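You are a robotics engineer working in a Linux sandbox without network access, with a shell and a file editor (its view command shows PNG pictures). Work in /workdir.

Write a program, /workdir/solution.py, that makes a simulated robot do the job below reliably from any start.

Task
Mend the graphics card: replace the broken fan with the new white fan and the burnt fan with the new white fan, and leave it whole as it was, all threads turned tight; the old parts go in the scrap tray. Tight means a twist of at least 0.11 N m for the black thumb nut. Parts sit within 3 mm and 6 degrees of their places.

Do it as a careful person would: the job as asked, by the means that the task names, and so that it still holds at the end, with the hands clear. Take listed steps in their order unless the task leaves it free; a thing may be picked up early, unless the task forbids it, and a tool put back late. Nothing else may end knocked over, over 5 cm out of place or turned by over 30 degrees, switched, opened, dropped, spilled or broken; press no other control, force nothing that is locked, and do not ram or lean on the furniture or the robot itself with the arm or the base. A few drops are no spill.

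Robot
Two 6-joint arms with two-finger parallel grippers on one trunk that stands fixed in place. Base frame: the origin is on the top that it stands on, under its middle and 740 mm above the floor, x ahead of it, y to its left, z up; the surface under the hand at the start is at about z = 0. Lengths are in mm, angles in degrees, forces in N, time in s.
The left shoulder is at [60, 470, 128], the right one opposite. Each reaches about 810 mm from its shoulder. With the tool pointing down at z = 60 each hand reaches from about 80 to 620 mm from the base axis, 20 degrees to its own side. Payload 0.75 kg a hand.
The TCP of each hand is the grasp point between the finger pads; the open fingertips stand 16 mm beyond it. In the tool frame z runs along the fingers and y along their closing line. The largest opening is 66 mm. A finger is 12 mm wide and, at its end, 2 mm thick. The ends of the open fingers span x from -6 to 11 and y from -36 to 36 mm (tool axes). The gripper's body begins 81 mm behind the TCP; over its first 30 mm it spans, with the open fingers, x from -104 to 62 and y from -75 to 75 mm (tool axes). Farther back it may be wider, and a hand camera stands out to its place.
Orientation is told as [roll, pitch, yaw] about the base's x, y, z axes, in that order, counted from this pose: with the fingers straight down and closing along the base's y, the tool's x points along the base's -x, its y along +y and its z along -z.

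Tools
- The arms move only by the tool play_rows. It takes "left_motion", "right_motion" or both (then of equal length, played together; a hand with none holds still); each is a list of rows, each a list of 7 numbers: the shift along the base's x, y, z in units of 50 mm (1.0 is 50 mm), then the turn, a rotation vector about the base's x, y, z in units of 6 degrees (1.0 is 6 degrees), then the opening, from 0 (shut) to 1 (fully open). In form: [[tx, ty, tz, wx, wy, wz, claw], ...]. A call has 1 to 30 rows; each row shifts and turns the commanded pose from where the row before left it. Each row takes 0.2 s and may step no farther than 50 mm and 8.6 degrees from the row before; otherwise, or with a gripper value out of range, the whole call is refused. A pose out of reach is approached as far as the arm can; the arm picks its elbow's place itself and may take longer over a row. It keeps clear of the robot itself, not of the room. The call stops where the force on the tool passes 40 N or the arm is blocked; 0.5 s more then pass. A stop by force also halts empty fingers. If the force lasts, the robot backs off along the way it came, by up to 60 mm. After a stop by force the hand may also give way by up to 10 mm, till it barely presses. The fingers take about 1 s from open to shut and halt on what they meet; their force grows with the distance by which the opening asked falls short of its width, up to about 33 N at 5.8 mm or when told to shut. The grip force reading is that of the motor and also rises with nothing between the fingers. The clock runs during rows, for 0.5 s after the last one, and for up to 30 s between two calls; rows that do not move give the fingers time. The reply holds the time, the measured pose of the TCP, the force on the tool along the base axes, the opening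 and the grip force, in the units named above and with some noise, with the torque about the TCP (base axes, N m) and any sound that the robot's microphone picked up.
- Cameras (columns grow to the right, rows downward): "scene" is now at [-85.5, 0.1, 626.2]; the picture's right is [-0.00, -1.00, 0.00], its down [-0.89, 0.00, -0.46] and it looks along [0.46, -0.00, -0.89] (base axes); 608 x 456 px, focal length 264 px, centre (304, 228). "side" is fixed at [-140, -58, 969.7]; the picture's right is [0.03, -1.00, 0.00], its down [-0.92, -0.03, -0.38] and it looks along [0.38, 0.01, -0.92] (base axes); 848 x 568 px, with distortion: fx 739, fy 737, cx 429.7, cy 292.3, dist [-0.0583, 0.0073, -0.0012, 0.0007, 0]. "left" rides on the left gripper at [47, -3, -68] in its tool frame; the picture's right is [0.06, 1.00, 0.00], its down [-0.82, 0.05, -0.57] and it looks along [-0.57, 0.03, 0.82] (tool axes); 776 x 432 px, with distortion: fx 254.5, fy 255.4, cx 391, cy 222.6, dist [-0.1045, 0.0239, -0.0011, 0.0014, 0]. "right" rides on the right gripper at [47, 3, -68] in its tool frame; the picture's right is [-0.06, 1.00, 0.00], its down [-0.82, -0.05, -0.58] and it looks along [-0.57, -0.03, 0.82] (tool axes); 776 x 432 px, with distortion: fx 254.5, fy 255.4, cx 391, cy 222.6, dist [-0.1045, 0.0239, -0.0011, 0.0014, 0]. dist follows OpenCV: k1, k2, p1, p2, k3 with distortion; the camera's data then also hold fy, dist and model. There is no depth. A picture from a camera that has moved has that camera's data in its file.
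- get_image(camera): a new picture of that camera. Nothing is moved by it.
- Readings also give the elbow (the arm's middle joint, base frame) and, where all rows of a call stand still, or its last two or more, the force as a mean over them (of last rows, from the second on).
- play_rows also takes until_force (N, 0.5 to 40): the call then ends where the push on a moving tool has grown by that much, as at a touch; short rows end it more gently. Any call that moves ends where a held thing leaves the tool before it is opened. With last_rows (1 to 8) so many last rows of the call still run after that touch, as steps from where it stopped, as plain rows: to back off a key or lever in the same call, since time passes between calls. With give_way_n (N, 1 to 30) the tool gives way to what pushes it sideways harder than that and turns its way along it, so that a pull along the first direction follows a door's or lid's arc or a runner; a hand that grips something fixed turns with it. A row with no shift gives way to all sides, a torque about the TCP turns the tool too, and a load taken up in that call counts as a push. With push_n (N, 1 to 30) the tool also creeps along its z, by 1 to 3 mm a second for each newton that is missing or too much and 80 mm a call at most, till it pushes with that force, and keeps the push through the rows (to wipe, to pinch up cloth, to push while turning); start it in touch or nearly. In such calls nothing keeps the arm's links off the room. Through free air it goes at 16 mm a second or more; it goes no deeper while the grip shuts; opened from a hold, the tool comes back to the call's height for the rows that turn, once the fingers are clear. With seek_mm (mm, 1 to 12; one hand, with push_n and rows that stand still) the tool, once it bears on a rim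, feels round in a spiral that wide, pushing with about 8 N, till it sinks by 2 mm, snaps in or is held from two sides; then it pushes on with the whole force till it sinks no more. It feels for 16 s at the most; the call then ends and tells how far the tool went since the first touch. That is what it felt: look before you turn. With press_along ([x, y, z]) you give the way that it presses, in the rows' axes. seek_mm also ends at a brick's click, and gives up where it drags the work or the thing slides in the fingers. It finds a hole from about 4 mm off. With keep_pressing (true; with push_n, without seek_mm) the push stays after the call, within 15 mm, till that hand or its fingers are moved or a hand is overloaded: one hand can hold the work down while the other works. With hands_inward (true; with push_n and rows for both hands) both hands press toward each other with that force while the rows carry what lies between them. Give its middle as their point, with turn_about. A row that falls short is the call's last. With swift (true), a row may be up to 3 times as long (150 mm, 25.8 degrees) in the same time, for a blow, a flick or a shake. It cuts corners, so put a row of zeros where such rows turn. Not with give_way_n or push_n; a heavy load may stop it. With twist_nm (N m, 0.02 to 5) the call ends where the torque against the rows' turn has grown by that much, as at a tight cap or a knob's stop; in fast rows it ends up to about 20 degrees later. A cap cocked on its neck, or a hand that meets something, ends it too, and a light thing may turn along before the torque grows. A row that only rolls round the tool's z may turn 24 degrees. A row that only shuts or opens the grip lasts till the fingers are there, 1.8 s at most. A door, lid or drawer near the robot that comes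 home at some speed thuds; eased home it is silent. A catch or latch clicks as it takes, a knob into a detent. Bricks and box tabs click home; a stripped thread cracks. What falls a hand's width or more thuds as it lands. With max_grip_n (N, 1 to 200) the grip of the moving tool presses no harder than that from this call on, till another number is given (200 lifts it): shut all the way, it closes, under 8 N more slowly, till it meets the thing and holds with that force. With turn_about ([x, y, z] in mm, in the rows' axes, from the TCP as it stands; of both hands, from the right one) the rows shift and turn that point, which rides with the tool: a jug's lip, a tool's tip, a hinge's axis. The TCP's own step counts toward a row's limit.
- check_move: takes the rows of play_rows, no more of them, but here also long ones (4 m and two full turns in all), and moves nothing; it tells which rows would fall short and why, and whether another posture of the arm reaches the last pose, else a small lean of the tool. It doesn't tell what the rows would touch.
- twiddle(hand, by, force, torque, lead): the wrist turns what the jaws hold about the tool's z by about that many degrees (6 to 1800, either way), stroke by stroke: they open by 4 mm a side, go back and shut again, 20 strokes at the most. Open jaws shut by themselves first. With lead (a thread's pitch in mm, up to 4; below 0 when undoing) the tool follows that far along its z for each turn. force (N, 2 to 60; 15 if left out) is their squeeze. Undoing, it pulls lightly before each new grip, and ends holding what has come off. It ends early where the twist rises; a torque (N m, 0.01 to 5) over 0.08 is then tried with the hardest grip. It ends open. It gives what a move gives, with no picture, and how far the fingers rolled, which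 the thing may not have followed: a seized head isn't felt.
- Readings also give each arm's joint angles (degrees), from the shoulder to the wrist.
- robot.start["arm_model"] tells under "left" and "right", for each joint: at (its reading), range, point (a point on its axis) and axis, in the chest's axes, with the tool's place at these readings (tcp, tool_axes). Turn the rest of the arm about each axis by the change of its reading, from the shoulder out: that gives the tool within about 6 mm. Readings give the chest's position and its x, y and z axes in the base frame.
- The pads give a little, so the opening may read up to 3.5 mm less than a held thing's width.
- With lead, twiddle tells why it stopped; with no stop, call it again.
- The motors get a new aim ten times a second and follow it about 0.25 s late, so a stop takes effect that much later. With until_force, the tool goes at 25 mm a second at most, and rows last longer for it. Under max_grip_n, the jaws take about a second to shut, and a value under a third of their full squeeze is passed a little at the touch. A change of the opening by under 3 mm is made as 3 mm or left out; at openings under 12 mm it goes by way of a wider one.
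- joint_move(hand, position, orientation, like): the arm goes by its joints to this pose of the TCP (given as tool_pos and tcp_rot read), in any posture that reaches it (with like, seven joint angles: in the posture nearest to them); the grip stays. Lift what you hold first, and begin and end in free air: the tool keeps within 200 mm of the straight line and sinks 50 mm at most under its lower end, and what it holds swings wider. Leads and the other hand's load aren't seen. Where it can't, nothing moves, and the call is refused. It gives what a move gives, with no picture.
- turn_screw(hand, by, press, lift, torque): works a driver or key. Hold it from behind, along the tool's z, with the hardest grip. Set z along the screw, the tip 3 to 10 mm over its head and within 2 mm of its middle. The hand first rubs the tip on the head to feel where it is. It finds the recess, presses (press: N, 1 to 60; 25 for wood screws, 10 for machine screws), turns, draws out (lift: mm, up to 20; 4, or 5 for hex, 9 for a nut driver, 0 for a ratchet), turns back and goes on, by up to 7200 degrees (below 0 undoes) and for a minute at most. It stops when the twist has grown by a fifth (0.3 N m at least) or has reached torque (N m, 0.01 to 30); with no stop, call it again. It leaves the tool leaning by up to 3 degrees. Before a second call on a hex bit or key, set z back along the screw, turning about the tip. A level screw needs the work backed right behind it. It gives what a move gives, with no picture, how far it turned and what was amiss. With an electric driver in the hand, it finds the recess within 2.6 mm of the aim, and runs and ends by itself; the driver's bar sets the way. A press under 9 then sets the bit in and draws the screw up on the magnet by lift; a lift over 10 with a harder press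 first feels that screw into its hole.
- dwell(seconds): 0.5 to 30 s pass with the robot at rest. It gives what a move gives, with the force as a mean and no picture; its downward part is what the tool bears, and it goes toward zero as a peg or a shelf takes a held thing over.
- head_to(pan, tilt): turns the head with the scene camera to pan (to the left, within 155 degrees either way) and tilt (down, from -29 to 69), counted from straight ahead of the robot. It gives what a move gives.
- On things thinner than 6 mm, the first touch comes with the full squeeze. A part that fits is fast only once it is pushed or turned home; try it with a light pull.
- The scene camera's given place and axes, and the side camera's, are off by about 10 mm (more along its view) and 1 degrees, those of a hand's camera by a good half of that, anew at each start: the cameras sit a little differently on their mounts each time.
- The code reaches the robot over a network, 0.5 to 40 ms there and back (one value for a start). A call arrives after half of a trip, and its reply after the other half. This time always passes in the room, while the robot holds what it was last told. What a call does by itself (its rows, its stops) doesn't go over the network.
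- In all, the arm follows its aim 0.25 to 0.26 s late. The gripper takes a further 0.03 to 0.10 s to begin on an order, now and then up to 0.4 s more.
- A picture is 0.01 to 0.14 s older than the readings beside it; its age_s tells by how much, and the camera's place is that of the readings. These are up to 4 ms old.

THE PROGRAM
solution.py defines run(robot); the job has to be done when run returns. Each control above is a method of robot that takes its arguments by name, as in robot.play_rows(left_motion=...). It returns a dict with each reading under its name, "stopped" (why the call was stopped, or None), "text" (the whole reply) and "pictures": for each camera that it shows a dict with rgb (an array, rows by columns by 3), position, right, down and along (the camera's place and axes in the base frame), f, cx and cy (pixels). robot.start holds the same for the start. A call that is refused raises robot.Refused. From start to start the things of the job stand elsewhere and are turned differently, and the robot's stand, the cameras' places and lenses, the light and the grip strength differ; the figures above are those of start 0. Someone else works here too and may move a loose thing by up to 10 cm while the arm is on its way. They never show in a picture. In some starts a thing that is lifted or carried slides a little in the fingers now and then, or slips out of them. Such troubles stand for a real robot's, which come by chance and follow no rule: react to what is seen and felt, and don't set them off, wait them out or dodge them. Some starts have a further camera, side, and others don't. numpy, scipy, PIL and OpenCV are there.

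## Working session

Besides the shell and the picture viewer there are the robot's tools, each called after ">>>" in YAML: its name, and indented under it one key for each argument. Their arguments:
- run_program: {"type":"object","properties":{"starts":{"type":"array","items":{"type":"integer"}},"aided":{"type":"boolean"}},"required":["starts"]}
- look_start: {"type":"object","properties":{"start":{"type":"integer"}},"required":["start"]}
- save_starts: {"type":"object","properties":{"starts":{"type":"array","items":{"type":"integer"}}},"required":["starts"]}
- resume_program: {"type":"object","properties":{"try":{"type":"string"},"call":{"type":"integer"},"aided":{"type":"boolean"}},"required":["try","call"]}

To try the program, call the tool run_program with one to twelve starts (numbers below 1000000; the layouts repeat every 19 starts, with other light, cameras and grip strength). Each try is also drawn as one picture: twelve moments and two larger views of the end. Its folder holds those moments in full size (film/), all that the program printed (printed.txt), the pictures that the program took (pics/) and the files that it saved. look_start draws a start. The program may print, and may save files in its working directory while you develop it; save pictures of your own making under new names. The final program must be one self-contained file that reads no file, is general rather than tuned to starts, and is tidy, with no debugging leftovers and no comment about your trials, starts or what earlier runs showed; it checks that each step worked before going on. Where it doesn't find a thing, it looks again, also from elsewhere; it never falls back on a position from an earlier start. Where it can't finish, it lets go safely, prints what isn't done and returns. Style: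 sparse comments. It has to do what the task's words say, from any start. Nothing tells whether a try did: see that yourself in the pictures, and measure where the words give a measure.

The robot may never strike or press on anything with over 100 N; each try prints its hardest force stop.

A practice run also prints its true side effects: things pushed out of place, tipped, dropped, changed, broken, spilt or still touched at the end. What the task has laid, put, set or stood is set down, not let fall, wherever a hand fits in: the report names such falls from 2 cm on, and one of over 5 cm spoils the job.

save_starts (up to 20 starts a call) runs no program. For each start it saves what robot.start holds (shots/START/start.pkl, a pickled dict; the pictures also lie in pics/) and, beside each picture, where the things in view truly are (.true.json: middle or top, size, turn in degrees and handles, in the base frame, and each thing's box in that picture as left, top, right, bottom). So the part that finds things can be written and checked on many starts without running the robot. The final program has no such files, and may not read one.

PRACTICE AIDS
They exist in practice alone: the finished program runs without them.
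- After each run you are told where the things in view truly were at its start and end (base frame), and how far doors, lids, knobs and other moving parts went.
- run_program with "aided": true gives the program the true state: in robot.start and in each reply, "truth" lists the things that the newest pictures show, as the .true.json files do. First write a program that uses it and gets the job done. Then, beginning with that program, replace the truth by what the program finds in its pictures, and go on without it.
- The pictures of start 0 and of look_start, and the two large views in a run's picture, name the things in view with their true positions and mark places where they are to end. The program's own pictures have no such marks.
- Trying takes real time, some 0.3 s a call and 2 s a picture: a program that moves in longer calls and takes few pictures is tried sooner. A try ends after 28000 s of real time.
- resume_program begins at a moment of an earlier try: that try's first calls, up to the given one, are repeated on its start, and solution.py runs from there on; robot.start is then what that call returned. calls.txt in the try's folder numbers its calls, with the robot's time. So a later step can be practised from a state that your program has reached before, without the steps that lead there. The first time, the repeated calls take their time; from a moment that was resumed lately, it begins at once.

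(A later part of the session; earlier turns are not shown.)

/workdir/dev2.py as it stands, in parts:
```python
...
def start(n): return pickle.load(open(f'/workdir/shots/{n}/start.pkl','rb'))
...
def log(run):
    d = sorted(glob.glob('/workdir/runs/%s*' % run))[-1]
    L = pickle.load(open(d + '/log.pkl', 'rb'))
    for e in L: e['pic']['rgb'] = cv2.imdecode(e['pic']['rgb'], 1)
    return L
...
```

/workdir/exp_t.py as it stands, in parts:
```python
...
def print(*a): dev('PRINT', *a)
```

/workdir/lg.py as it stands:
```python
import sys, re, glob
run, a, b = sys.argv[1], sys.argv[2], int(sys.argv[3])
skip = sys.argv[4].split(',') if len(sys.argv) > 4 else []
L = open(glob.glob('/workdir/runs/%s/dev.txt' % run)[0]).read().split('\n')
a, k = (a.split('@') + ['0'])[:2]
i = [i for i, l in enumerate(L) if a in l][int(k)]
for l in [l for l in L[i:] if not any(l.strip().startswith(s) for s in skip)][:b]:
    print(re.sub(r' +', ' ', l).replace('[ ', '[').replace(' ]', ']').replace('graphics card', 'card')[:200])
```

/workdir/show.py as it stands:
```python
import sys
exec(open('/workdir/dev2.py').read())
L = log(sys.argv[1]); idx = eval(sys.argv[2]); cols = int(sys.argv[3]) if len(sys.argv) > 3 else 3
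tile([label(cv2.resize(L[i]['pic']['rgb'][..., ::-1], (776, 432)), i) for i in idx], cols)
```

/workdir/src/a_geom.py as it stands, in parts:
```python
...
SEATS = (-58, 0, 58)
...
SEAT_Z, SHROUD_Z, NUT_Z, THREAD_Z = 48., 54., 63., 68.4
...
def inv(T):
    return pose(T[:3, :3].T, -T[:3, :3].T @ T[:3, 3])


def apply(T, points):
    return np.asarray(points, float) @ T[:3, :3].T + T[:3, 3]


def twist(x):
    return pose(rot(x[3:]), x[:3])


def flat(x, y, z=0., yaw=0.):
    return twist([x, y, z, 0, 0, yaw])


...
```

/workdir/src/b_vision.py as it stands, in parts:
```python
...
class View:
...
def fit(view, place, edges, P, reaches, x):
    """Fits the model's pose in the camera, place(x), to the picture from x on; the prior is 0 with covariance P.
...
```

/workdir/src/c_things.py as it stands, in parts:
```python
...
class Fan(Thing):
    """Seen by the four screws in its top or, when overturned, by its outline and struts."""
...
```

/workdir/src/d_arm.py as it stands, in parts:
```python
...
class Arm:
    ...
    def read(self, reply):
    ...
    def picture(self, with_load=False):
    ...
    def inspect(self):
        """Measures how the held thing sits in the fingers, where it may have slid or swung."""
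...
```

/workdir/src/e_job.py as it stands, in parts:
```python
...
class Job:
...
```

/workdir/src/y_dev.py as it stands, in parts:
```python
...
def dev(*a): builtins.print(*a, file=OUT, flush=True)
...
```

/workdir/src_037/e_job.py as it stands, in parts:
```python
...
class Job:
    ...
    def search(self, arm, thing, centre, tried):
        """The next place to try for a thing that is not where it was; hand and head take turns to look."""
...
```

```bash
cd /workdir && python3 lg.py 077_start206 'STEP fit_fan burnt' 220 call,settle,candidates | cut -c1-110 | tail -n +22 | awk '/^ over/{n++; s=s" |"$0; sub(/ over/,"",s); if(n%3==0){print s; s=""}; next} {if(s)print s; s=""; n=0; print}' | cut -c1-170; grep -c "does not go into" runs/06[0-9]*/printed.txt runs/077*/printed.txt | grep -v ":0"
```

```text
 | [-0.73 -0.02 5.11 -1.65 -1.06 0.04] | [-0.51 0.13 5.12 -1.73 -1.16 0.07] | [-0.42 0.1 4.94 -1.83 -1.17 0.11]
 | [-0.3 0. 4.69 -2.12 -1.08 0.01] | [-0.3 -0.13 4.5 -2.21 -1.09 -0.06] | [-0.2 -0.13 4.36 -2.49 -0.99 0.15]
 | [-0.45 0.02 4.29 -2.69 -0.9 0.02]
 inspect new fan [0] 33 0.82 [0.07 -0.01 -0.17 -0.1 -1.09 0.09]
 | [-0.54 0. 4.39 -2.81 0.19 -0.05]
PRINT fit_fan: the new fan does not go into its place
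STEP fit_fan burnt t 587.6
 inspect new fan [0] 32 0.8 [-0.02 -0. -0.01 -0.03 0.05 0.06]
 | [1. -0.9 7.68 -1.65 -1.54 -0.17] | [1.05 -1.14 7.55 -1.45 -1.63 0.06] | [1.33 -2.71 6.31 -1.91 -1.75 0.32]
 | [1.58 -2.48 5.8 -1.81 -1.85 0.38] | [0.96 -1.81 5.5 -1.72 -1.74 0.25] | [0.65 -1.74 5.42 -1.81 -1.75 0.28]
 | [0.55 -1.74 5.32 -1.81 -1.75 0.28] | [0.19 -1.7 5.26 -2.01 -1.66 0.25] | [-0.07 -1.55 4.7 -2.21 -1.56 0.21]
 | [0.06 -1.38 4.21 -2.3 -1.67 0.14] | [-0.23 -0.8 4.23 -2.41 -1.47 -0.03] | [-0.24 -0.33 4.15 -2.5 -1.48 -0.2]
 | [-0.26 -0.37 4.17 -2.6 -1.48 -0.06] | [-0.37 -0.22 3.92 -2.79 -1.28 0.] | [-0.32 -0.33 3.91 -2.79 -1.38 -0.1]
 | [-0.23 -0.33 3.81 -2.79 -1.38 0.] | [-0.29 -0.16 3.84 -2.88 -1.28 0.14]
 inspect new fan [0] 33 0.82 [0.07 -0.03 -0.25 -0.21 -1.46 0.1]
 | [-0.42 -0.17 4. -3.12 0.17 0.08]
PRINT fit_fan: the new fan does not go into its place
 spot new fan right 36 [8. -256.] -80
 inspect new fan [0] 32 0.8 [0.02 -0. -0.03 -0.04 0.05 0.02]
 put new fan [0.83 5.31 -2.85 1.12 -0.43 0.55]
STEP fit_fan burnt t 634.1
 plan 0 right yaw 180 pitch 0 [-3. 0.]
 look #77 right card [(0.94, [-1.0, -1.0, -0.0, 0.0])] [(88, 0.92, 0.2)] off [-0. -0.8 0.7 2.4 0.6 3.1] T [231
 look #78 right card [(0.93, [0.0, 1.0, 0.0, 0.0])] [(85, 0.92, 0.2)] off [0.1 -0.9 0.7 2.2 0.5 3.1] T [232.4 
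 look #79 right new fan [(0.9, [1.0, -6.0, 0.0, 0.0]), (0.47, [-39.0, -6.0, 0.0, 0.0])] [(40, 1.0, 0.4), (20, 
 plan 0 right yaw 180 pitch 0 [-3. 0.]
 look #80 right new fan [(0.93, [0.0, 2.0, 0.0, 0.0])] [(38, 0.95, 0.3)] off [0.1 -0.9 0.4 2.2 0.5 3.1] T [4.7
 inspect new fan [0] 32 0.8 [-0.09 -0.02 -0.52 -0.08 0.18 0.05]
 | [0.66 -0.83 7.5 -1.63 -1.75 -0.12] | [1.04 -1.26 5.55 -1.8 -2.06 0.27] | [1.02 -1.31 5.47 -1.91 -2.07 0.07]
 | [0.8 -1.07 5.45 -1.81 -1.96 0.07] | [0.72 -1.11 5.47 -1.91 -2.07 -0.03] | [0.72 -1.11 5.47 -1.91 -2.07 -0.03]
 | [0.48 -1.23 4.81 -2. -2.27 -0.03] | [0.25 -0.48 4.35 -2.28 -2.28 0.57] | [0.17 -0.72 4.28 -2.37 -2.38 0.47]
 | [0.17 -0.82 4.27 -2.37 -2.38 0.47] | [0.14 -1.08 4.2 -2.57 -2.39 0.47] | [0.14 -1. 4.21 -2.58 -2.39 0.27]
 | [0.08 -1.4 4.11 -2.57 -2.5 0.27] | [0.05 -1.37 4.04 -2.78 -2.51 0.17] | [-0.02 -1.38 4.05 -2.78 -2.61 0.07]
 | [0.07 -1.6 3.96 -2.87 -2.61 0.27] | [0.07 -1.6 3.96 -2.87 -2.61 0.17]
 inspect new fan [0] 31 0.78 [0.05 0.02 -0.36 -0.16 -2.78 -0.]
 | [-0.25 -1.63 4.16 -3.03 0.17 0.1]
PRINT fit_fan: the new fan does not go into its place
STEP fit_fan burnt t 680.2
 inspect new fan [0] 31 0.78 [-0.01 -0.01 0.01 -0.09 -0.07 -0.02]
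 | [1.08 -0.59 7.91 -1.55 -1.41 -0.19] | [1.3 -1.35 7.64 -1.75 -1.52 -0.1] | [0.96 -1.03 6.94 -1.75 -1.42 -0.1]
 | [1.87 -1.6 5.39 -1.92 -1.83 -0.12] | [1.87 -1.6 5.39 -1.92 -1.83 -0.12] | [1.77 -1.59 5.39 -1.92 -1.83 -0.02]
 | [1.32 -1. 5.37 -1.9 -1.62 0.98] | [1.02 -0.88 5.37 -1.9 -1.61 1.18] | [0.86 -0.95 5.42 -2.09 -1.82 1.18]
 | [0.85 -0.98 5.33 -2.19 -1.83 1.17] | [0.67 -1.01 4.86 -2.28 -1.94 1.17] | [0.99 -1.35 4.88 -2.38 -2.04 1.06]
 | [0.88 -1.27 4.49 -2.47 -2.05 1.15] | [0.83 -1.24 4.29 -2.36 -2.14 1.16] | [0.82 -1.67 4.3 -2.46 -2.15 1.15]
 | [0.38 -1.87 4.2 -2.48 -2.05 0.95]
 inspect new fan [0] 32 0.8 [0.07 0.04 -0.33 -0.06 -2.08 -0.18]
 | [0.18 -1.91 4.41 -2.57 0.03 1.1]
PRINT fit_fan: the new fan does not go into its place
 inspect new fan [0] 33 0.82 [-0.01 0.01 0.01 -0.1 -0.22 -0.03]
 put new fan [-1.54 2.68 -2.05 0.38 0.05 0.26]
STEP fit_fan burnt t 716.2
 plan 0 right yaw 180 pitch 0 [-3. 0.]
 look #86 right card [(0.97, [-1.0, -1.0, 0.0, 0.0])] [(87, 0.91, 0.2)] off [0.1 -0.9 0.7 2.3 0.7 3.1] T [231.
 look #87 right card [(0.95, [1.0, 1.0, 0.0, 0.0])] [(89, 0.93, 0.2)] off [0.2 -0.9 0.8 2.3 0.5 3.] T [231.5 -
 look #88 right new fan [(0.9, [2.0, -4.0, 0.0, 0.0]), (0.49, [-38.0, -4.0, 0.0, 0.0])] [(40, 1.0, 0.4), (23, 
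 plan 0 right yaw 180 pitch 0 [-3. 0.]
 look #89 right new fan [(1.0, [-1.0, 3.0, 0.0, 0.0])] [(39, 0.97, 0.3)] off [0.2 -0.9 0.4 2.3 0.5 3.] T [5. -
 inspect new fan [0] 33 0.82 [-1.36 -0.03 -0.85 -0.08 -0.3 0.22]
 | [1.04 -0.79 9.12 -1.7 -1.65 -0.13] | [1.78 -1.46 8.55 -1.88 -1.86 0.07] | [1.35 -1.25 8.35 -1.88 -1.76 0.07]
 | [1.6 -1.79 6.59 -2.06 -1.97 0.26] | [1.4 -1.77 5.6 -2.06 -1.97 0.25] | [1.2 -1.67 5.6 -2.06 -1.97 0.25]
 | [1.2 -1.67 5.6 -2.06 -1.97 0.25] | [0.99 -1.59 5.62 -2.15 -1.97 0.45] | [0.3 -1.04 5.33 -2.13 -1.96 1.15]
 | [0.46 -1.17 4.75 -2.22 -2.17 1.15] | [0.35 -1.27 4.41 -2.51 -2.29 1.15] | [0.6 -1.54 4.14 -2.7 -2.5 1.15]
 | [0.5 -1.85 4.14 -2.71 -2.5 0.85] | [0.39 -1.96 4.15 -2.71 -2.5 0.65] | [0.4 -1.95 4.15 -2.71 -2.5 0.75]
 | [0.45 -1.98 4.16 -2.81 -2.41 0.95] | [0.35 -2.08 4.16 -2.82 -2.41 0.75]
 inspect new fan [0] 33 0.82 [0.05 0.02 -0.31 -0.11 -2.66 0.03]
 | [0.03 -2.11 4.37 -2.96 0.25 0.65]
PRINT fit_fan: the new fan does not go into its place
STEP fit_fan burnt t 765.2
 inspect new fan [0] 32 0.8 [0.01 -0. -0.01 -0.06 0.01 -0.03]
 | [1.49 -1.25 8.11 -1.32 -1.91 -0.01] | [1.91 -1.69 8.03 -1.42 -2.01 -0.01] | [2.15 -1.96 7.66 -1.6 -2.22 -0.02]
 | [2.26 -2.29 5.8 -1.78 -2.33 0.26] | [2.39 -2.31 5.81 -1.79 -2.44 -0.04] | [2.29 -2.31 5.81 -1.79 -2.44 -0.04]
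 | [2.2 -2.31 5.81 -1.79 -2.44 -0.04] | [1.81 -2.03 5.75 -1.96 -2.54 0.55] | [1.83 -1.75 5.62 -2.34 -2.75 0.84]
 | [1.93 -1.86 5.52 -2.34 -2.75 0.63] | [1.59 -1.55 5.42 -2.43 -2.65 1.23] | [1.54 -1.57 5.23 -2.53 -2.55 1.32]
 | [1.58 -1.57 4.84 -2.52 -2.65 1.32] | [1.42 -1.65 4.74 -2.43 -2.75 1.03] | [1.08 -1.56 4.65 -2.53 -2.66 1.22]
 | [0.65 -1.35 4.45 -2.53 -2.56 1.22] | [0.73 -2.51 4.08 -2.73 -2.57 1.3] | [0.73 -2.81 4.08 -2.73 -2.57 1.2]
 inspect new fan [0] 32 0.8 [0.11 0.03 -0.46 -0.09 -2.67 -0.1]
 | [0.45 -2.84 4.44 -2.86 0.09 1.24]
PRINT fit_fan: the new fan does not go into its place
 inspect new fan [0] 32 0.8 [-0. 0. 0.02 -0.08 -0.09 -0.04]
 put new fan [-0.45 0.04 -2.15 0.39 0.12 0.18]
STEP fit_fan burnt t 802.0
 plan 0 right yaw 180 pitch 0 [-3. 0.]
 look #95 right card [(0.93, [0.0, -1.0, 0.0, 0.0])] [(87, 0.91, 0.2)] off [0.1 -0.9 0.8 2.4 0.6 3.] T [230.2 
 look #96 right card [(0.94, [1.0, 1.0, 0.0, 0.0])] [(86, 0.93, 0.2)] off [0.3 -1. 0.8 2.3 0.5 3.] T [231. -89
 look #97 right new fan [(0.85, [1.0, -3.0, 0.0, 0.0]), (0.45, [-39.0, -3.0, 0.0, 0.0])] [(40, 1.0, 0.4), (23,
 plan 0 right yaw 180 pitch 0 [-3. 0.]
 look #98 right new fan [(0.95, [0.0, 2.0, 0.0, 0.0])] [(38, 0.95, 0.3)] off [0.3 -1. 0.4 2.3 0.5 3.] T [6.4 -
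 inspect new fan [0] 32 0.8 [-0.22 0.02 -0.73 0.21 0.25 0.06]
 | [0.53 -1.69 8.21 -1.98 -1.26 0.15] | [1.1 -1.49 7.71 -1.97 -1.46 0.25] | [0.64 -0.86 5.84 -1.96 -1.56 0.25]
 | [0.64 -0.87 5.74 -1.96 -1.56 0.04] | [1.16 0.11 4.76 -1.96 -1.66 -0.06] | [1.1 0.21 4.66 -1.95 -1.76 -0.06]
 | [-0.29 1.07 2.2 -1.95 -1.76 -0.07] | [-0.41 1.14 2.22 -2.05 -1.77 -0.07] | [-0.37 1.14 2.13 -2.04 -1.87 -0.07]
 | [-0.38 1.24 2.13 -2.04 -1.87 -0.07]
 inspect new fan [0] 31 0.78 [0.02 0.01 -0.1 0.08 -0.04 -0.02]
 | [-0.37 1.25 2.22 -1.96 -1.82 -0.05]
 look #101 right card [(0.93, [-1.0, -1.0, 0.0, 0.0])] [(112, 0.97, 0.1)] off [0.3 -1. 0.8 2.1 0.5 3.] T [231.
 NOT SEEN look #102 right new fan OVERTrue [(0.87, [-42.0, 0.0, 12.0, 0.0]), (0.84, [2.0, -0.0, 12.0, 0.0])] [
 look #102 right new fan [(0.98, [0.0, 0.0, 0.0, 0.0])] [(40, 1.0, 0.4)] off [0.3 -1. 0.8 2.1 0.5 3.] T [232.4
 fan miss True [0.14 -0.31 -0.3 -0.32 -0.12 -0.19]
STEP put_on_shroud t 855.5
 plan 1 right yaw 180 pitch 0 [-3. 0.]
 look #103 right card [(0.95, [0.0, -1.0, -0.0, 0.0])] [(111, 0.96, 0.1)] off [0.3 -0.9 0.8 2.2 0.5 3.] T [230
 look #104 right card [(0.89, [0.0, 0.0, 0.0, 0.0])] [(98, 0.88, 0.1)] off [0.4 -0.9 0.8 2.2 0.5 3.] T [230.5 
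 look #105 right shroud [(0.92, [2.0, -6.0, 0.0, 0.0])] [(147, 0.99, 0.1)] off [0.4 -1.1 0.7 2.2 0.2 3.] T [10
 plan 1 right yaw 180 pitch 0 [-3. 0.]
 look #106 right shroud [(0.91, [2.0, 2.0, 0.0, 0.0])] [(143, 1.0, 0.1)] off [0.7 -0.9 0.5 2. 0.3 2.9] T [108.
 inspect shroud [0] 127 0.99 [-0.09 0.01 -0.45 0.13 -0.02 0.05]
 | [-0.19 -0.25 16.95 0.45 0.47 0.2] | [0.39 0.61 16.83 0.67 0.29 0.5] | [0.29 0.71 16.13 0.67 0.29 0.5]
 | [0.85 0.26 14.08 0.49 -0.03 0.5] | [0.44 0.35 12.6 0.39 -0.04 0.4] | [-0.3 0.8 12.49 0.48 0.17 0.39]
 | [0.97 0.31 7.68 0.23 -0.55 0.29] | [1.33 0.26 5.53 0.05 -0.87 0.29] | [0.39 0.92 4.72 0.14 -0.66 0.28]
 | [0.95 0.27 2.27 -0.04 -0.98 0.28] | [0.84 0.24 2.09 -0.14 -0.98 0.28] | [0.22 0.4 1.08 -0.04 -0.88 0.27]
 | [0.11 0.37 0.9 -0.15 -0.88 0.17] | [0.14 0.36 0.8 -0.14 -0.98 0.18]
 inspect shroud [0] 120 0.94 [0.12 -0.04 -0.1 -0.03 -0.8 0.]
 | [0.18 0.4 0.87 -0.17 -0.19 0.17]
STEP put_on_nut thumb nut t 894.8
 plan 0 left yaw 0 pitch 0 [0. 0.]
 look #109 left thumb nut [(1.16, [1.0, -0.0, 0.0, 0.0])] [(55, 0.98, 0.3), (55, 0.98, 0.3)] off [0.3 0.6 -0.3
 plan 0 left yaw 0 pitch 0 [0. 0.]
 look #110 left thumb nut [(1.16, [-2.0, 2.0, 0.0, 0.0])] [(60, 0.94, 0.3), (60, 0.94, 0.3)] off [0.3 0.8 -0.4
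 look #111 left card [(0.82, [-4.0, 14.0, -0.0, 0.0])] [(82, 1.0, 0.2)] off [0.3 0.5 -0.5 -1.3 -0.6 1.2] T [24
 look #112 left card [(0.8, [-2.0, 0.0, 0.0, 0.0])] [(101, 0.96, 0.1)] off [0.3 0.4 -0.3 -1. -0.7 1.1] T [243.
 inspect thumb nut [0] 25 0.89 [-1.81 0.15 1.59 -0.04 -0.08 -0.]
 | [0.3 -0.36 6.02 0.32 -0.59 0.01] | [0.5 0.45 -0.12 0.12 -0.28 0.1]
 pull 0.02 8.6 -9
 pulled 0.11 -0.04
runs/066_start203/printed.txt:1
runs/066_start206/printed.txt:2
runs/077_start206/printed.txt:8
```

```bash
cd /workdir && cat > ins.py <<'EOF'
import sys, glob, re, numpy as np
np.set_printoptions(precision=1, suppress=True, linewidth=200)
def vec(l): return np.array(re.search(r'\[([^\]]*)\]', l).group(1).split(), float)
for pat in sys.argv[1:]:
  for d in sorted(glob.glob('/workdir/runs/%s' % pat)):
    out = []; step = None; overs = []
    for l in open(d + '/dev.txt'):
        s = l.strip()
        if s.startswith('STEP'): step = s.split()[1]; overs = []
        if step != 'fit_fan': continue
        if s.startswith('plan'): hand = s.split()[2][0] + ' p' + s.split()[6]
        if s.startswith('over'): overs.append(vec(s))
        if 'does not go' in s: out.append('X')
        if s.startswith('fan miss') and overs:
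            m = vec(s); o = overs[-1]
            out.append('%s n%d o%s e%s' % (hand, len(overs), o[:3], o[:2] - m[:2]))
    print(d.split('/')[-1][:3], d.split('start')[-1], ' | '.join(out))
EOF
python3 ins.py '066*' '077*'
```

```text
Traceback (most recent call last):
  File "/workdir/ins.py", line 7, in <module>
    for l in open(d + '/dev.txt'):
             ~~~~^^^^^^^^^^^^^^^^
FileNotFoundError: [Errno 2] No such file or directory: '/workdir/runs/066_start200/dev.txt'
```

```bash
cd /workdir && ls runs | cut -c1-3 | uniq -c | awk '$1>3{printf "%s:%s ", $2,$1}'; echo; python3 ins.py '06[2-5]*' '077*' | awk 'NF>2'
```

```text
028:4 030:8 037:6 048:6 055:8 057:12 066:12 067:5 077:12 
077 200 l p0 n12 o[-0.2 -0.5  1.9] e[ 0.1 -0.3] | l p18 n9 o[0.3 0.1 1.3] e[-0.2 -0.6]
077 203 l p24 n10 o[ 0.1 -0.4  1. ] e[ 0.  -0.4] | l p0 n11 o[0.7 0.2 1.1] e[-0.3 -0.3]
077 205 l p3 n12 o[0.1 0.7 0.9] e[0.2 0.4] | l p0 n10 o[0.3 0.3 0.4] e[-0.4  0.2]
077 206 X | X | l p0 n10 o[0.6 0.1 1.7] e[0.2 0.6] | X | X | X | X | X | X | r p0 n11 o[-0.4  1.2  2.2] e[-0.5  1.6]
077 209 l p0 n10 o[0.2 0.2 1.1] e[ 0.1 -0.1] | l p12 n8 o[0.3 0.  1.6] e[ 0.3 -0.5]
077 54 l p0 n9 o[0.5 0.  1.2] e[ 0.3 -0.4] | r p21 n12 o[-0.3  0.6  2.1] e[-0.2  0.7]
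077 55 l p0 n10 o[0.1 0.8 1.8] e[-0.1  0.6] | l p0 n10 o[0.6 0.2 1.1] e[0.3 0.2]
077 56 l p0 n8 o[0.7 0.5 1.3] e[0.9 0.4] | l p39 n9 o[-0.4 -1.   1.7] e[-0.4 -1.3]
077 57 l p0 n9 o[0.  0.2 1.6] e[-0.4  1.6] | l p12 n8 o[-0.1 -0.2  1.9] e[-0.2 -0. ]
077 58 l p0 n9 o[ 0.6 -0.   1.6] e[ 0.6 -0.4] | l p0 n11 o[0.5 0.2 1.4] e[0.5 0. ]
077 59 l p0 n10 o[0.4 0.1 1. ] e[0.4 0. ] | l p0 n11 o[0.6 0.4 1.7] e[0.2 0.1]
077 60 l p0 n10 o[-0.1  0.2  2.2] e[-0.3  0. ] | l p0 n9 o[0.4 0.5 1.3] e[0.1 0.1]
```

```bash
cd /workdir && python3 ins.py '05[57]*' | awk 'NF>2' | cut -c1-150; python3 lg.py 077_start206 'STEP fit_fan burnt' 220 | grep "inspect\|look #7[78]" | head -12 | cut -c1-100; python3 show.py 077_start206 '[78,81,82,101]' 2
```

```text
055 26 X | l p0 n12 o[-0.2  0.6  0.9] e[-0.3  0.3] | l p0 n10 o[0.5 0.6 1.1] e[0.6 0.1]
055 29 l p0 n10 o[-0.2 -0.2  2.1] e[-0.5 -0.4] | l p0 n9 o[-0.3  0.6  1.1] e[-1.7  0.1]
055 31 l p9 n10 o[0.1 0.3 1.4] e[0.2 0.2] | l p12 n14 o[-0.7 -0.2  2. ] e[-0.8 -0.4]
055 35 l p0 n11 o[0.3 0.5 1.9] e[0.  0.5] | l p24 n11 o[0.3 0.2 2.1] e[ 0.  -0.2]
055 36 l p0 n15 o[0.1 0.3 1.3] e[0.1 0. ] | l p0 n11 o[0.3 0.4 1.4] e[-0.1  0.5]
055 37 l p0 n11 o[-0.2  0.   0.8] e[ 0.1 -0.2] | l p27 n9 o[0.  0.4 1.4] e[-0.3 -0. ]
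055 38 l p0 n10 o[0.4 0.7 1.4] e[0.1 0.3] | l p9 n9 o[0.8 0.5 1.9] e[-0.   0.6]
057 39 l p0 n10 o[ 0.2 -0.1  1.4] e[-0.1 -0.2] | l p0 n8 o[ 0.5 -0.1  1.1] e[-0.2 -0.5]
057 40 l p0 n9 o[0.4 0.3 1.2] e[0.  0.2] | l p0 n9 o[0.4 0.2 2.2] e[-0.1 -0.3]
057 41 l p0 n12 o[0.1 0.3 1.1] e[0.3 0.3] | l p0 n10 o[0.6 0.  0.9] e[ 0.1 -0.6]
057 42 l p15 n19 o[-2.8  0.9  2.5] e[0.3 0.4] | l p0 n10 o[0.5 0.3 1.8] e[0.8 0.3] | l p3 n8 o[ 0.3 -0.1  1.4] e[ 0.1 -0.2]
057 43 l p0 n10 o[ 0.1 -0.6  1.5] e[ 0.2 -0.5] | l p3 n7 o[0.4 0.1 1.7] e[-0.3  0.1]
057 44 l p0 n11 o[ 0.1 -0.2  1.3] e[ 0.1 -0.5] | l p15 n9 o[0.7 0.  1.1] e[-0.1  0.4]
057 46 l p6 n15 o[-0.6  0.   1.8] e[-0.8 -0.1] | l p24 n11 o[0.1 0.  1.3] e[-0.1 -0.3]
057 47 l p0 n14 o[ 0.6 -0.2  2.2] e[ 0.5 -0.3] | l p12 n9 o[0.1 0.3 1.7] e[-0.3  0. ]
057 49 l p3 n9 o[0.1 0.3 1.9] e[-0.1  0.1] | l p0 n8 o[0.7 0.  0.7] e[ 0.4 -0.5]
057 51 l p24 n10 o[ 0.2 -0.2  1.1] e[ 0.1 -0.3] | l p0 n10 o[ 0.5 -0.2  0.8] e[ 0.1 -0.7]
057 52 l p0 n9 o[0.5 0.3 1.4] e[0.3 0.1] | l p0 n10 o[-0.   0.   1.4] e[-0.5  0. ]
057 53 l p3 n10 o[0.2 0.3 1.7] e[ 0.4 -0.1] | l p0 n9 o[0.6 0.5 1.1] e[0.3 0.3]
 inspect new fan [0] 33 0.82 [0.08 -0.04 -0.27 0.07 0.08 0.12]
 inspect new fan [0] 33 0.82 [0.07 -0.01 -0.17 -0.1 -1.09 0.09]
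 inspect new fan [0] 32 0.8 [-0.02 -0. -0.01 -0.03 0.05 0.06]
 inspect new fan [0] 33 0.82 [0.07 -0.03 -0.25 -0.21 -1.46 0.1]
 inspect new fan [0] 32 0.8 [0.02 -0. -0.03 -0.04 0.05 0.02]
 look #77 right card [(0.94, [-1.0, -1.0, -0.0, 0.0])] [(88, 0.92, 0.2)] off [-0. -0.8 0.7 2.4 0.6 3
 look #78 right card [(0.93, [0.0, 1.0, 0.0, 0.0])] [(85, 0.92, 0.2)] off [0.1 -0.9 0.7 2.2 0.5 3.1]
 inspect new fan [0] 32 0.8 [-0.09 -0.02 -0.52 -0.08 0.18 0.05]
 inspect new fan [0] 31 0.78 [0.05 0.02 -0.36 -0.16 -2.78 -0.]
 inspect new fan [0] 31 0.78 [-0.01 -0.01 0.01 -0.09 -0.07 -0.02]
 inspect new fan [0] 32 0.8 [0.07 0.04 -0.33 -0.06 -2.08 -0.18]
 inspect new fan [0] 33 0.82 [-0.01 0.01 0.01 -0.1 -0.22 -0.03]
```

View /workdir/v/a.png

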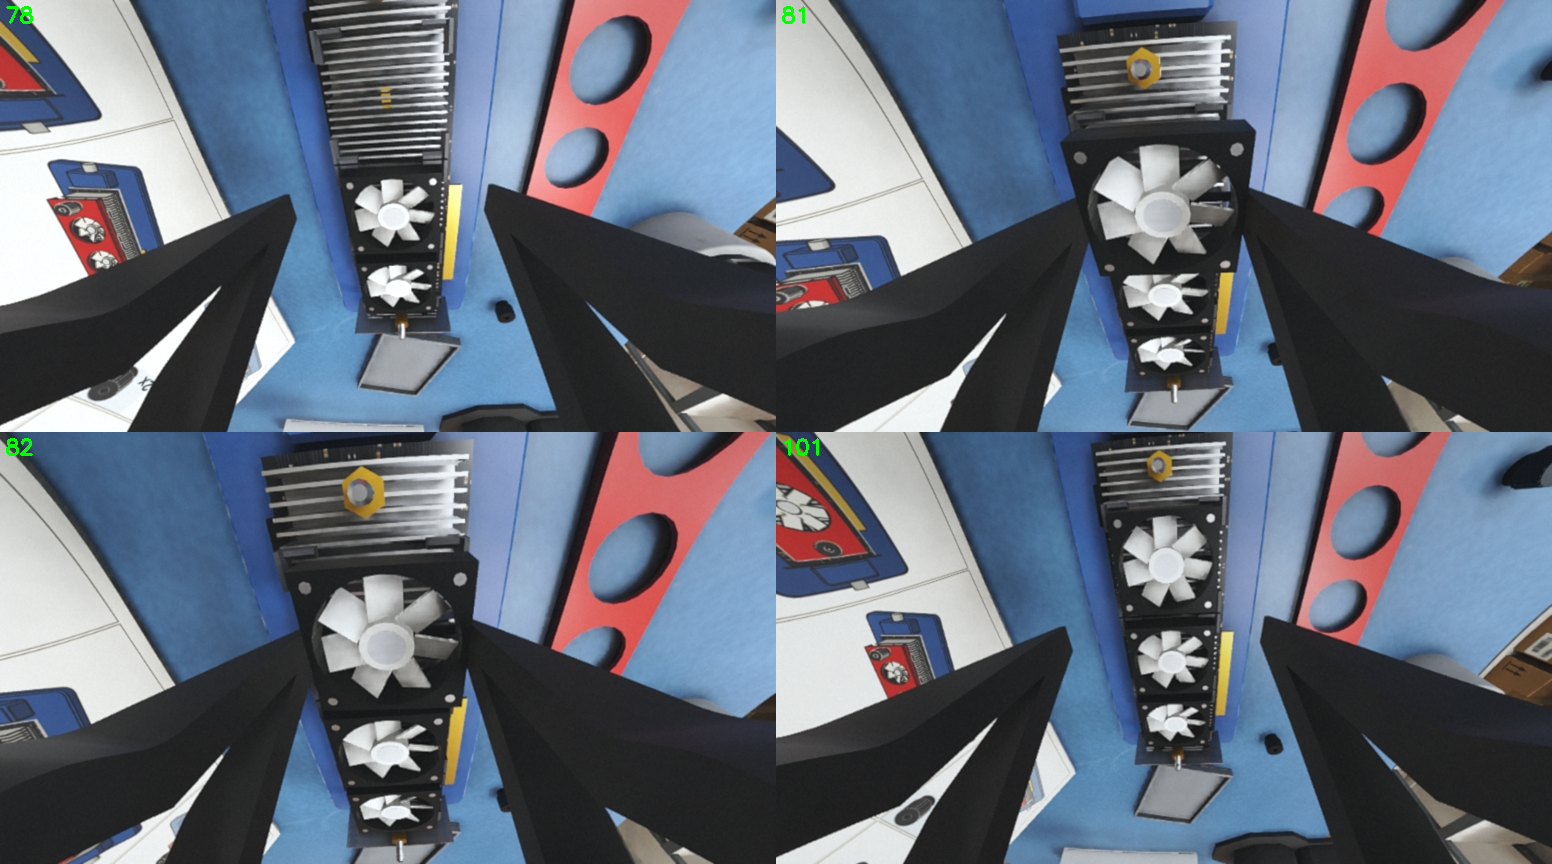

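```bash
cd /workdir && cat dev2.py; sed -n 1,25p t14.py
```

```text
import pickle, json, glob, time
for f in sorted(glob.glob('/workdir/src/[a-x]_*.py')): exec(compile(open(f).read(), f, 'exec'))
np.set_printoptions(precision=2,suppress=True,linewidth=200)
def start(n): return pickle.load(open(f'/workdir/shots/{n}/start.pkl','rb'))
def true(n): return json.load(open(f'/workdir/shots/{n}/pics/000_side.true.json'))['things']
def draw(v, X, E, scale=2, col=(0,255,0), im=None):
    if im is None: im = cv2.resize(v.rgb[...,::-1].astype(np.uint8), None, fx=scale, fy=scale, interpolation=cv2.INTER_CUBIC)
    for p in (v.project(apply(X, E[:,:3]))+.5)*scale-.5:
        if abs(p).max()<5000: cv2.circle(im, tuple(int(round(x*16)) for x in p), 14, col, -1, cv2.LINE_AA, 4)
    return im

def log(run):
    d = sorted(glob.glob('/workdir/runs/%s*' % run))[-1]
    L = pickle.load(open(d + '/log.pkl', 'rb'))
    for e in L: e['pic']['rgb'] = cv2.imdecode(e['pic']['rgb'], 1)
    return L
def tile(ims, cols, name='a', w=None):
    w = w or 1552 // cols
    ims = [cv2.resize(i, (w, int(ims[0].shape[0] * w / ims[0].shape[1])), interpolation=cv2.INTER_AREA if i.shape[1] > w else cv2.INTER_CUBIC) for i in ims]
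    while len(ims) % cols: ims.append(ims[0] * 0)
    cv2.imwrite('/workdir/v/%s.png' % name, np.vstack([np.hstack(ims[i:i + cols]) for i in range(0, len(ims), cols)]))
def gam(im, g=.5): return (255 * (im / 255.) ** g).astype(np.uint8)
def label(im, t):
    im = im.copy(); cv2.putText(im, str(t), (5, 22), 0, .7, (0, 255, 0), 2); return im
import sys
exec(open('/workdir/dev2.py').read())
def dev(*a): pass
def dev_picture(*a): pass
def dev_look(*a): pass
FITS=[]
class Old(Nut):
    def edges(self, view, X):
        rings = np.array([ring([0, 0, z], r) for r, z in ((8.8, 18), (8.8, 6), (7, 0))])
        eye = inv(X)[:3, 3]
        out = ((rings[..., :2] - eye[:2]) * rings[..., 6:8]).sum(-1) / (eye[2] - rings[..., 2])
        return [(-view.rgb.max(2), rings[out.argmax(0), np.arange(rings.shape[1])])]
    def trust(self, view, X): return 1
class R: pass
r=R(); r.start=start(100); job=Job(r)
ims=[]
for run in sys.argv[1:]:
    L=log(run)
    for i,e in enumerate(L):
        if e.get('held')=='thumb nut' and 'thing' not in e:
            arm=job.arms[e['h']=='right']; arm.mount=e['M']; arm.width=e['w']; arm.snap=lambda: View(e['pic'])
            out=[]
            for C in (Old,Nut):
                arm.held=C('n'); arm.hold=e['hold']; FITS.clear(); arm.inspect(); out.append(arm.hold)
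                v=View(e['pic']); X=inv(arm.mount)@arm.hold; u,w=v.project(apply(X,[0,0,9])).round().astype(int)
```

```bash
cd /workdir && cat > t18.py <<'EOF'
import sys, re
exec(open('/workdir/dev2.py').read())
def dev(*a): pass
def dev_picture(*a): pass
def dev_look(*a): pass
FITS=[]
class R: pass
r=R(); r.start=start(100)
def vec(l): return np.array(re.search(r'\[([^\]]*)\]', l).group(1).split(), float)
rows=[]
for d in sorted(sum((glob.glob('/workdir/runs/'+p) for p in sys.argv[1:]), [])):
    L=log(d.split('/')[-1]); job=Job(r); card=job.card; card.shroud.seated=False
    errs=[]; overs=[]
    for l in open(d+'/dev.txt'):
        s=l.strip()
        if s.startswith('over'): overs.append(vec(s))
        if s.startswith('fan miss'): errs.append(overs[-1][:2]-vec(s)[:2])
    if len(errs)!=2: continue
    k=0; out=[]
    for i,e in enumerate(L):
        if e.get('thing')=='graphics card': T=e['T']
        if e.get('held')=='new fan' and L[i+1].get('held')=='new fan' and L[i+2].get('thing')=='graphics card' and L[i+3].get('thing')=='new fan' and k<2:
            arm=job.arms[e['h']=='right']; arm.mount=e['M']; arm.width=e['w']; arm.snap=lambda: View(e['pic'])
            arm.held=Fan('n'); arm.hold=e['hold']; arm.inspect()
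            x0=apply(inv(T),(e['at']@arm.hold)[:3,3])[0]
            card.fans=[Fan('f',flat(x,0,SEAT_Z)) for x in SEATS if abs(x-x0)>20]
            v=arm.picture(); seat=flat(x0,0,SEAT_Z); X=inv(e['at']@arm.mount)@T
            card.T=T
            x,P,c,sh=fit(v,lambda x:X@seat@twist(x)@inv(seat),card.edges,np.diag([1.5,1.5,1,.3,.3,.3])**2,(6,4,3,2,2),np.zeros(6))
            out.append('e%s x%s n%d %.2f sd%s'%(errs[k].round(1),x[:3].round(1),c,sh,np.sqrt(np.diag(P))[:2].round(1))); rows.append(np.r_[errs[k],x[:2],c]); k+=1
    print(d.split('/')[-1],' | '.join(out))
rows=np.array(rows); print('rms before',np.sqrt((rows[:,:2]**2).mean(0)),'after',np.sqrt(((rows[:,:2]-rows[:,2:4])**2).mean(0)),'mean',(rows[:,:2]-rows[:,2:4]).mean(0))
EOF
python3 t18.py '077*' '057*' '055*' 2>&1 | cut -c1-150
```

```text
055_start26 e[-0.3  0.3] x[0.1 0.2 0. ] n92 1.00 sd[0.1 0.1] | e[0.6 0.1] x[ 0.1  0.4 -0.2] n21 0.75 sd[0.1 0.2]
055_start29 e[-0.5 -0.4] x[0.1 0.1 0.6] n93 0.93 sd[0.1 0.1] | e[-1.7  0.1] x[0.4 0.1 0.1] n15 0.65 sd[0.1 0.2]
055_start31 e[0.2 0.2] x[0.2 0.2 0.1] n90 0.95 sd[0.1 0.1] | e[-0.8 -0.4] x[ 0.3 -0.2 -0. ] n34 0.94 sd[0.1 0.1]
055_start35 e[0.  0.5] x[ 0.   0.5 -0.1] n98 0.98 sd[0.1 0.1] | e[ 0.  -0.2] x[0.1 0.2 0.3] n11 0.55 sd[0.2 0.2]
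055_start36 e[0.1 0. ] x[-0.1  0.4 -0.2] n95 1.00 sd[0.2 0.1] | e[-0.1  0.5] x[-0.2  0.4 -0.7] n28 0.93 sd[0.2 0.2]
055_start37 e[ 0.1 -0.2] x[0.1 0.6 0. ] n106 0.98 sd[0.2 0.1] | e[-0.3 -0. ] x[-0.3  0.2 -0.2] n32 0.91 sd[0.3 0.1]
055_start38 e[0.1 0.3] x[-0.4  0.5  0.2] n82 0.98 sd[0.2 0.1] | e[-0.   0.6] x[0.3 0.1 0.3] n12 0.60 sd[0.2 0.2]
057_start39 e[-0.1 -0.2] x[-0.  -0.1  0.1] n96 0.96 sd[0.1 0.1] | e[-0.2 -0.5] x[ 0.  -0.4 -0.4] n19 0.63 sd[0.1 0.1]
057_start40 e[0.  0.2] x[0.3 0.2 0.1] n97 0.94 sd[0.1 0.1] | e[-0.1 -0.3] x[-0.2 -0.2 -0.1] n18 0.72 sd[0.1 0.2]
057_start41 e[0.3 0.3] x[0.3 0.3 0.1] n93 0.93 sd[0.1 0.1] | e[ 0.1 -0.6] x[ 0.1 -0.   0.1] n18 0.78 sd[0.1 0.2]
057_start43 e[ 0.2 -0.5] x[-0.  -0.3  0. ] n97 0.97 sd[0.1 0.1] | e[-0.3  0.1] x[ 0.1  0.1 -0. ] n22 0.92 sd[0.1 0.2]
057_start44 e[ 0.1 -0.5] x[-0.2 -0.2  0.3] n85 0.97 sd[0.1 0.1] | e[-0.1  0.4] x[ 0.4  0.1 -0.1] n17 0.85 sd[0.2 0.2]
057_start46 e[-0.8 -0.1] x[-0.3  0.   0.2] n98 0.98 sd[0.1 0.1] | e[-0.1 -0.3] x[ 0.2 -0.2  0.7] n49 0.88 sd[0.1 0.1]
057_start47 e[ 0.5 -0.3] x[ 0.4 -0.   0. ] n91 0.90 sd[0.1 0.1] | e[-0.3  0. ] x[ 0.5 -0.1  0.4] n28 0.78 sd[0.1 0.1]
057_start49 e[-0.1  0.1] x[-0.4  0.3  0.3] n87 0.96 sd[0.1 0.1] | e[ 0.4 -0.5] x[ 0.1 -0.3 -0.4] n23 0.92 sd[0.2 0.2]
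057_start51 e[ 0.1 -0.3] x[ 0.4 -0.   0.6] n73 0.96 sd[0.1 0.1] | e[ 0.1 -0.7] x[ 0.2  0.  -0.1] n17 0.74 sd[0.1 0.2]
057_start52 e[0.3 0.1] x[ 0.2  0.3 -0. ] n93 0.93 sd[0.1 0.1] | e[-0.5  0. ] x[0.2 0.1 0. ] n30 0.83 sd[0.1 0.1]
057_start53 e[ 0.4 -0.1] x[-0.2  0.2  0.3] n93 0.97 sd[0.1 0.1] | e[0.3 0.3] x[ 0.3  0.1 -0.3] n25 0.78 sd[0.1 0.1]
077_start200 e[ 0.1 -0.3] x[-0.1  0.6  0.2] n100 0.97 sd[0.1 0.1] | e[-0.2 -0.6] x[ 0.2 -0.2  0.5] n33 0.92 sd[0.1 0.1]
077_start203 e[ 0.  -0.4] x[ 0.2 -0.2  0.6] n68 0.89 sd[0.1 0.1] | e[-0.3 -0.3] x[ 0.4 -0.3 -0.3] n24 0.69 sd[0.1 0.1]
077_start205 e[0.2 0.4] x[-0.3  0.5 -0. ] n105 1.00 sd[0.1 0.1] | e[-0.4  0.2] x[0.1 0.4 0.2] n20 0.65 sd[0.1 0.1]
077_start206 e[0.2 0.6] x[-0.6  0.1 -0.5] n89 0.93 sd[0.1 0.1] | e[-0.5  1.6] x[-0.1  0.8  0.4] n96 0.96 sd[0.1 0.1]
077_start209 e[ 0.1 -0.1] x[-0.   0.2 -0.2] n87 0.87 sd[0.1 0.1] | e[ 0.3 -0.5] x[ 0.2  0.2 -0.2] n20 0.71 sd[0.2 0.2]
077_start54 e[ 0.3 -0.4] x[ 0.  -0.2  0.2] n99 0.99 sd[0.1 0.1] | e[-0.2  0.7] x[-0.5  0.8  0.1] n84 0.91 sd[0.4 0.1]
077_start55 e[-0.1  0.6] x[-0.4  0.8  0.4] n92 0.96 sd[0.1 0.1] | e[0.3 0.2] x[ 0.1  0.2 -0.1] n28 0.93 sd[0.1 0.1]
077_start56 e[0.8 0.4] x[ 0.1  0.3 -0.2] n97 0.87 sd[0.1 0.1] | e[-0.4 -1.3] x[ 0.3 -0.8  0. ] n12 0.60 sd[0.3 0.2]
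077_start57 e[-0.4  1.6] x[-0.3  0.1  0.2] n97 0.97 sd[0.1 0.1] | e[-0.2 -0. ] x[ 0.3 -0.  -0.1] n13 0.65 sd[0.1 0.2]
077_start58 e[ 0.6 -0.4] x[ 0.1 -0.2 -0.2] n93 0.93 sd[0.1 0.1] | e[0.5 0. ] x[0.2 0.2 0.1] n26 0.72 sd[0.1 0.1]
077_start59 e[0.4 0. ] x[-0.  -0.1  0. ] n116 0.97 sd[0.1 0.1] | e[0.2 0.1] x[ 0.1 -0.   0.1] n32 0.89 sd[0.1 0.1]
077_start60 e[-0.3  0. ] x[-0.1  0.1  0.3] n97 0.94 sd[0.1 0.1] | e[0.1 0.1] x[-0.  -0.  -0.3] n31 0.86 sd[0.1 0.1]
rms before [0.4  0.48] after [0.48 0.37] mean [-0.07 -0.11]
```

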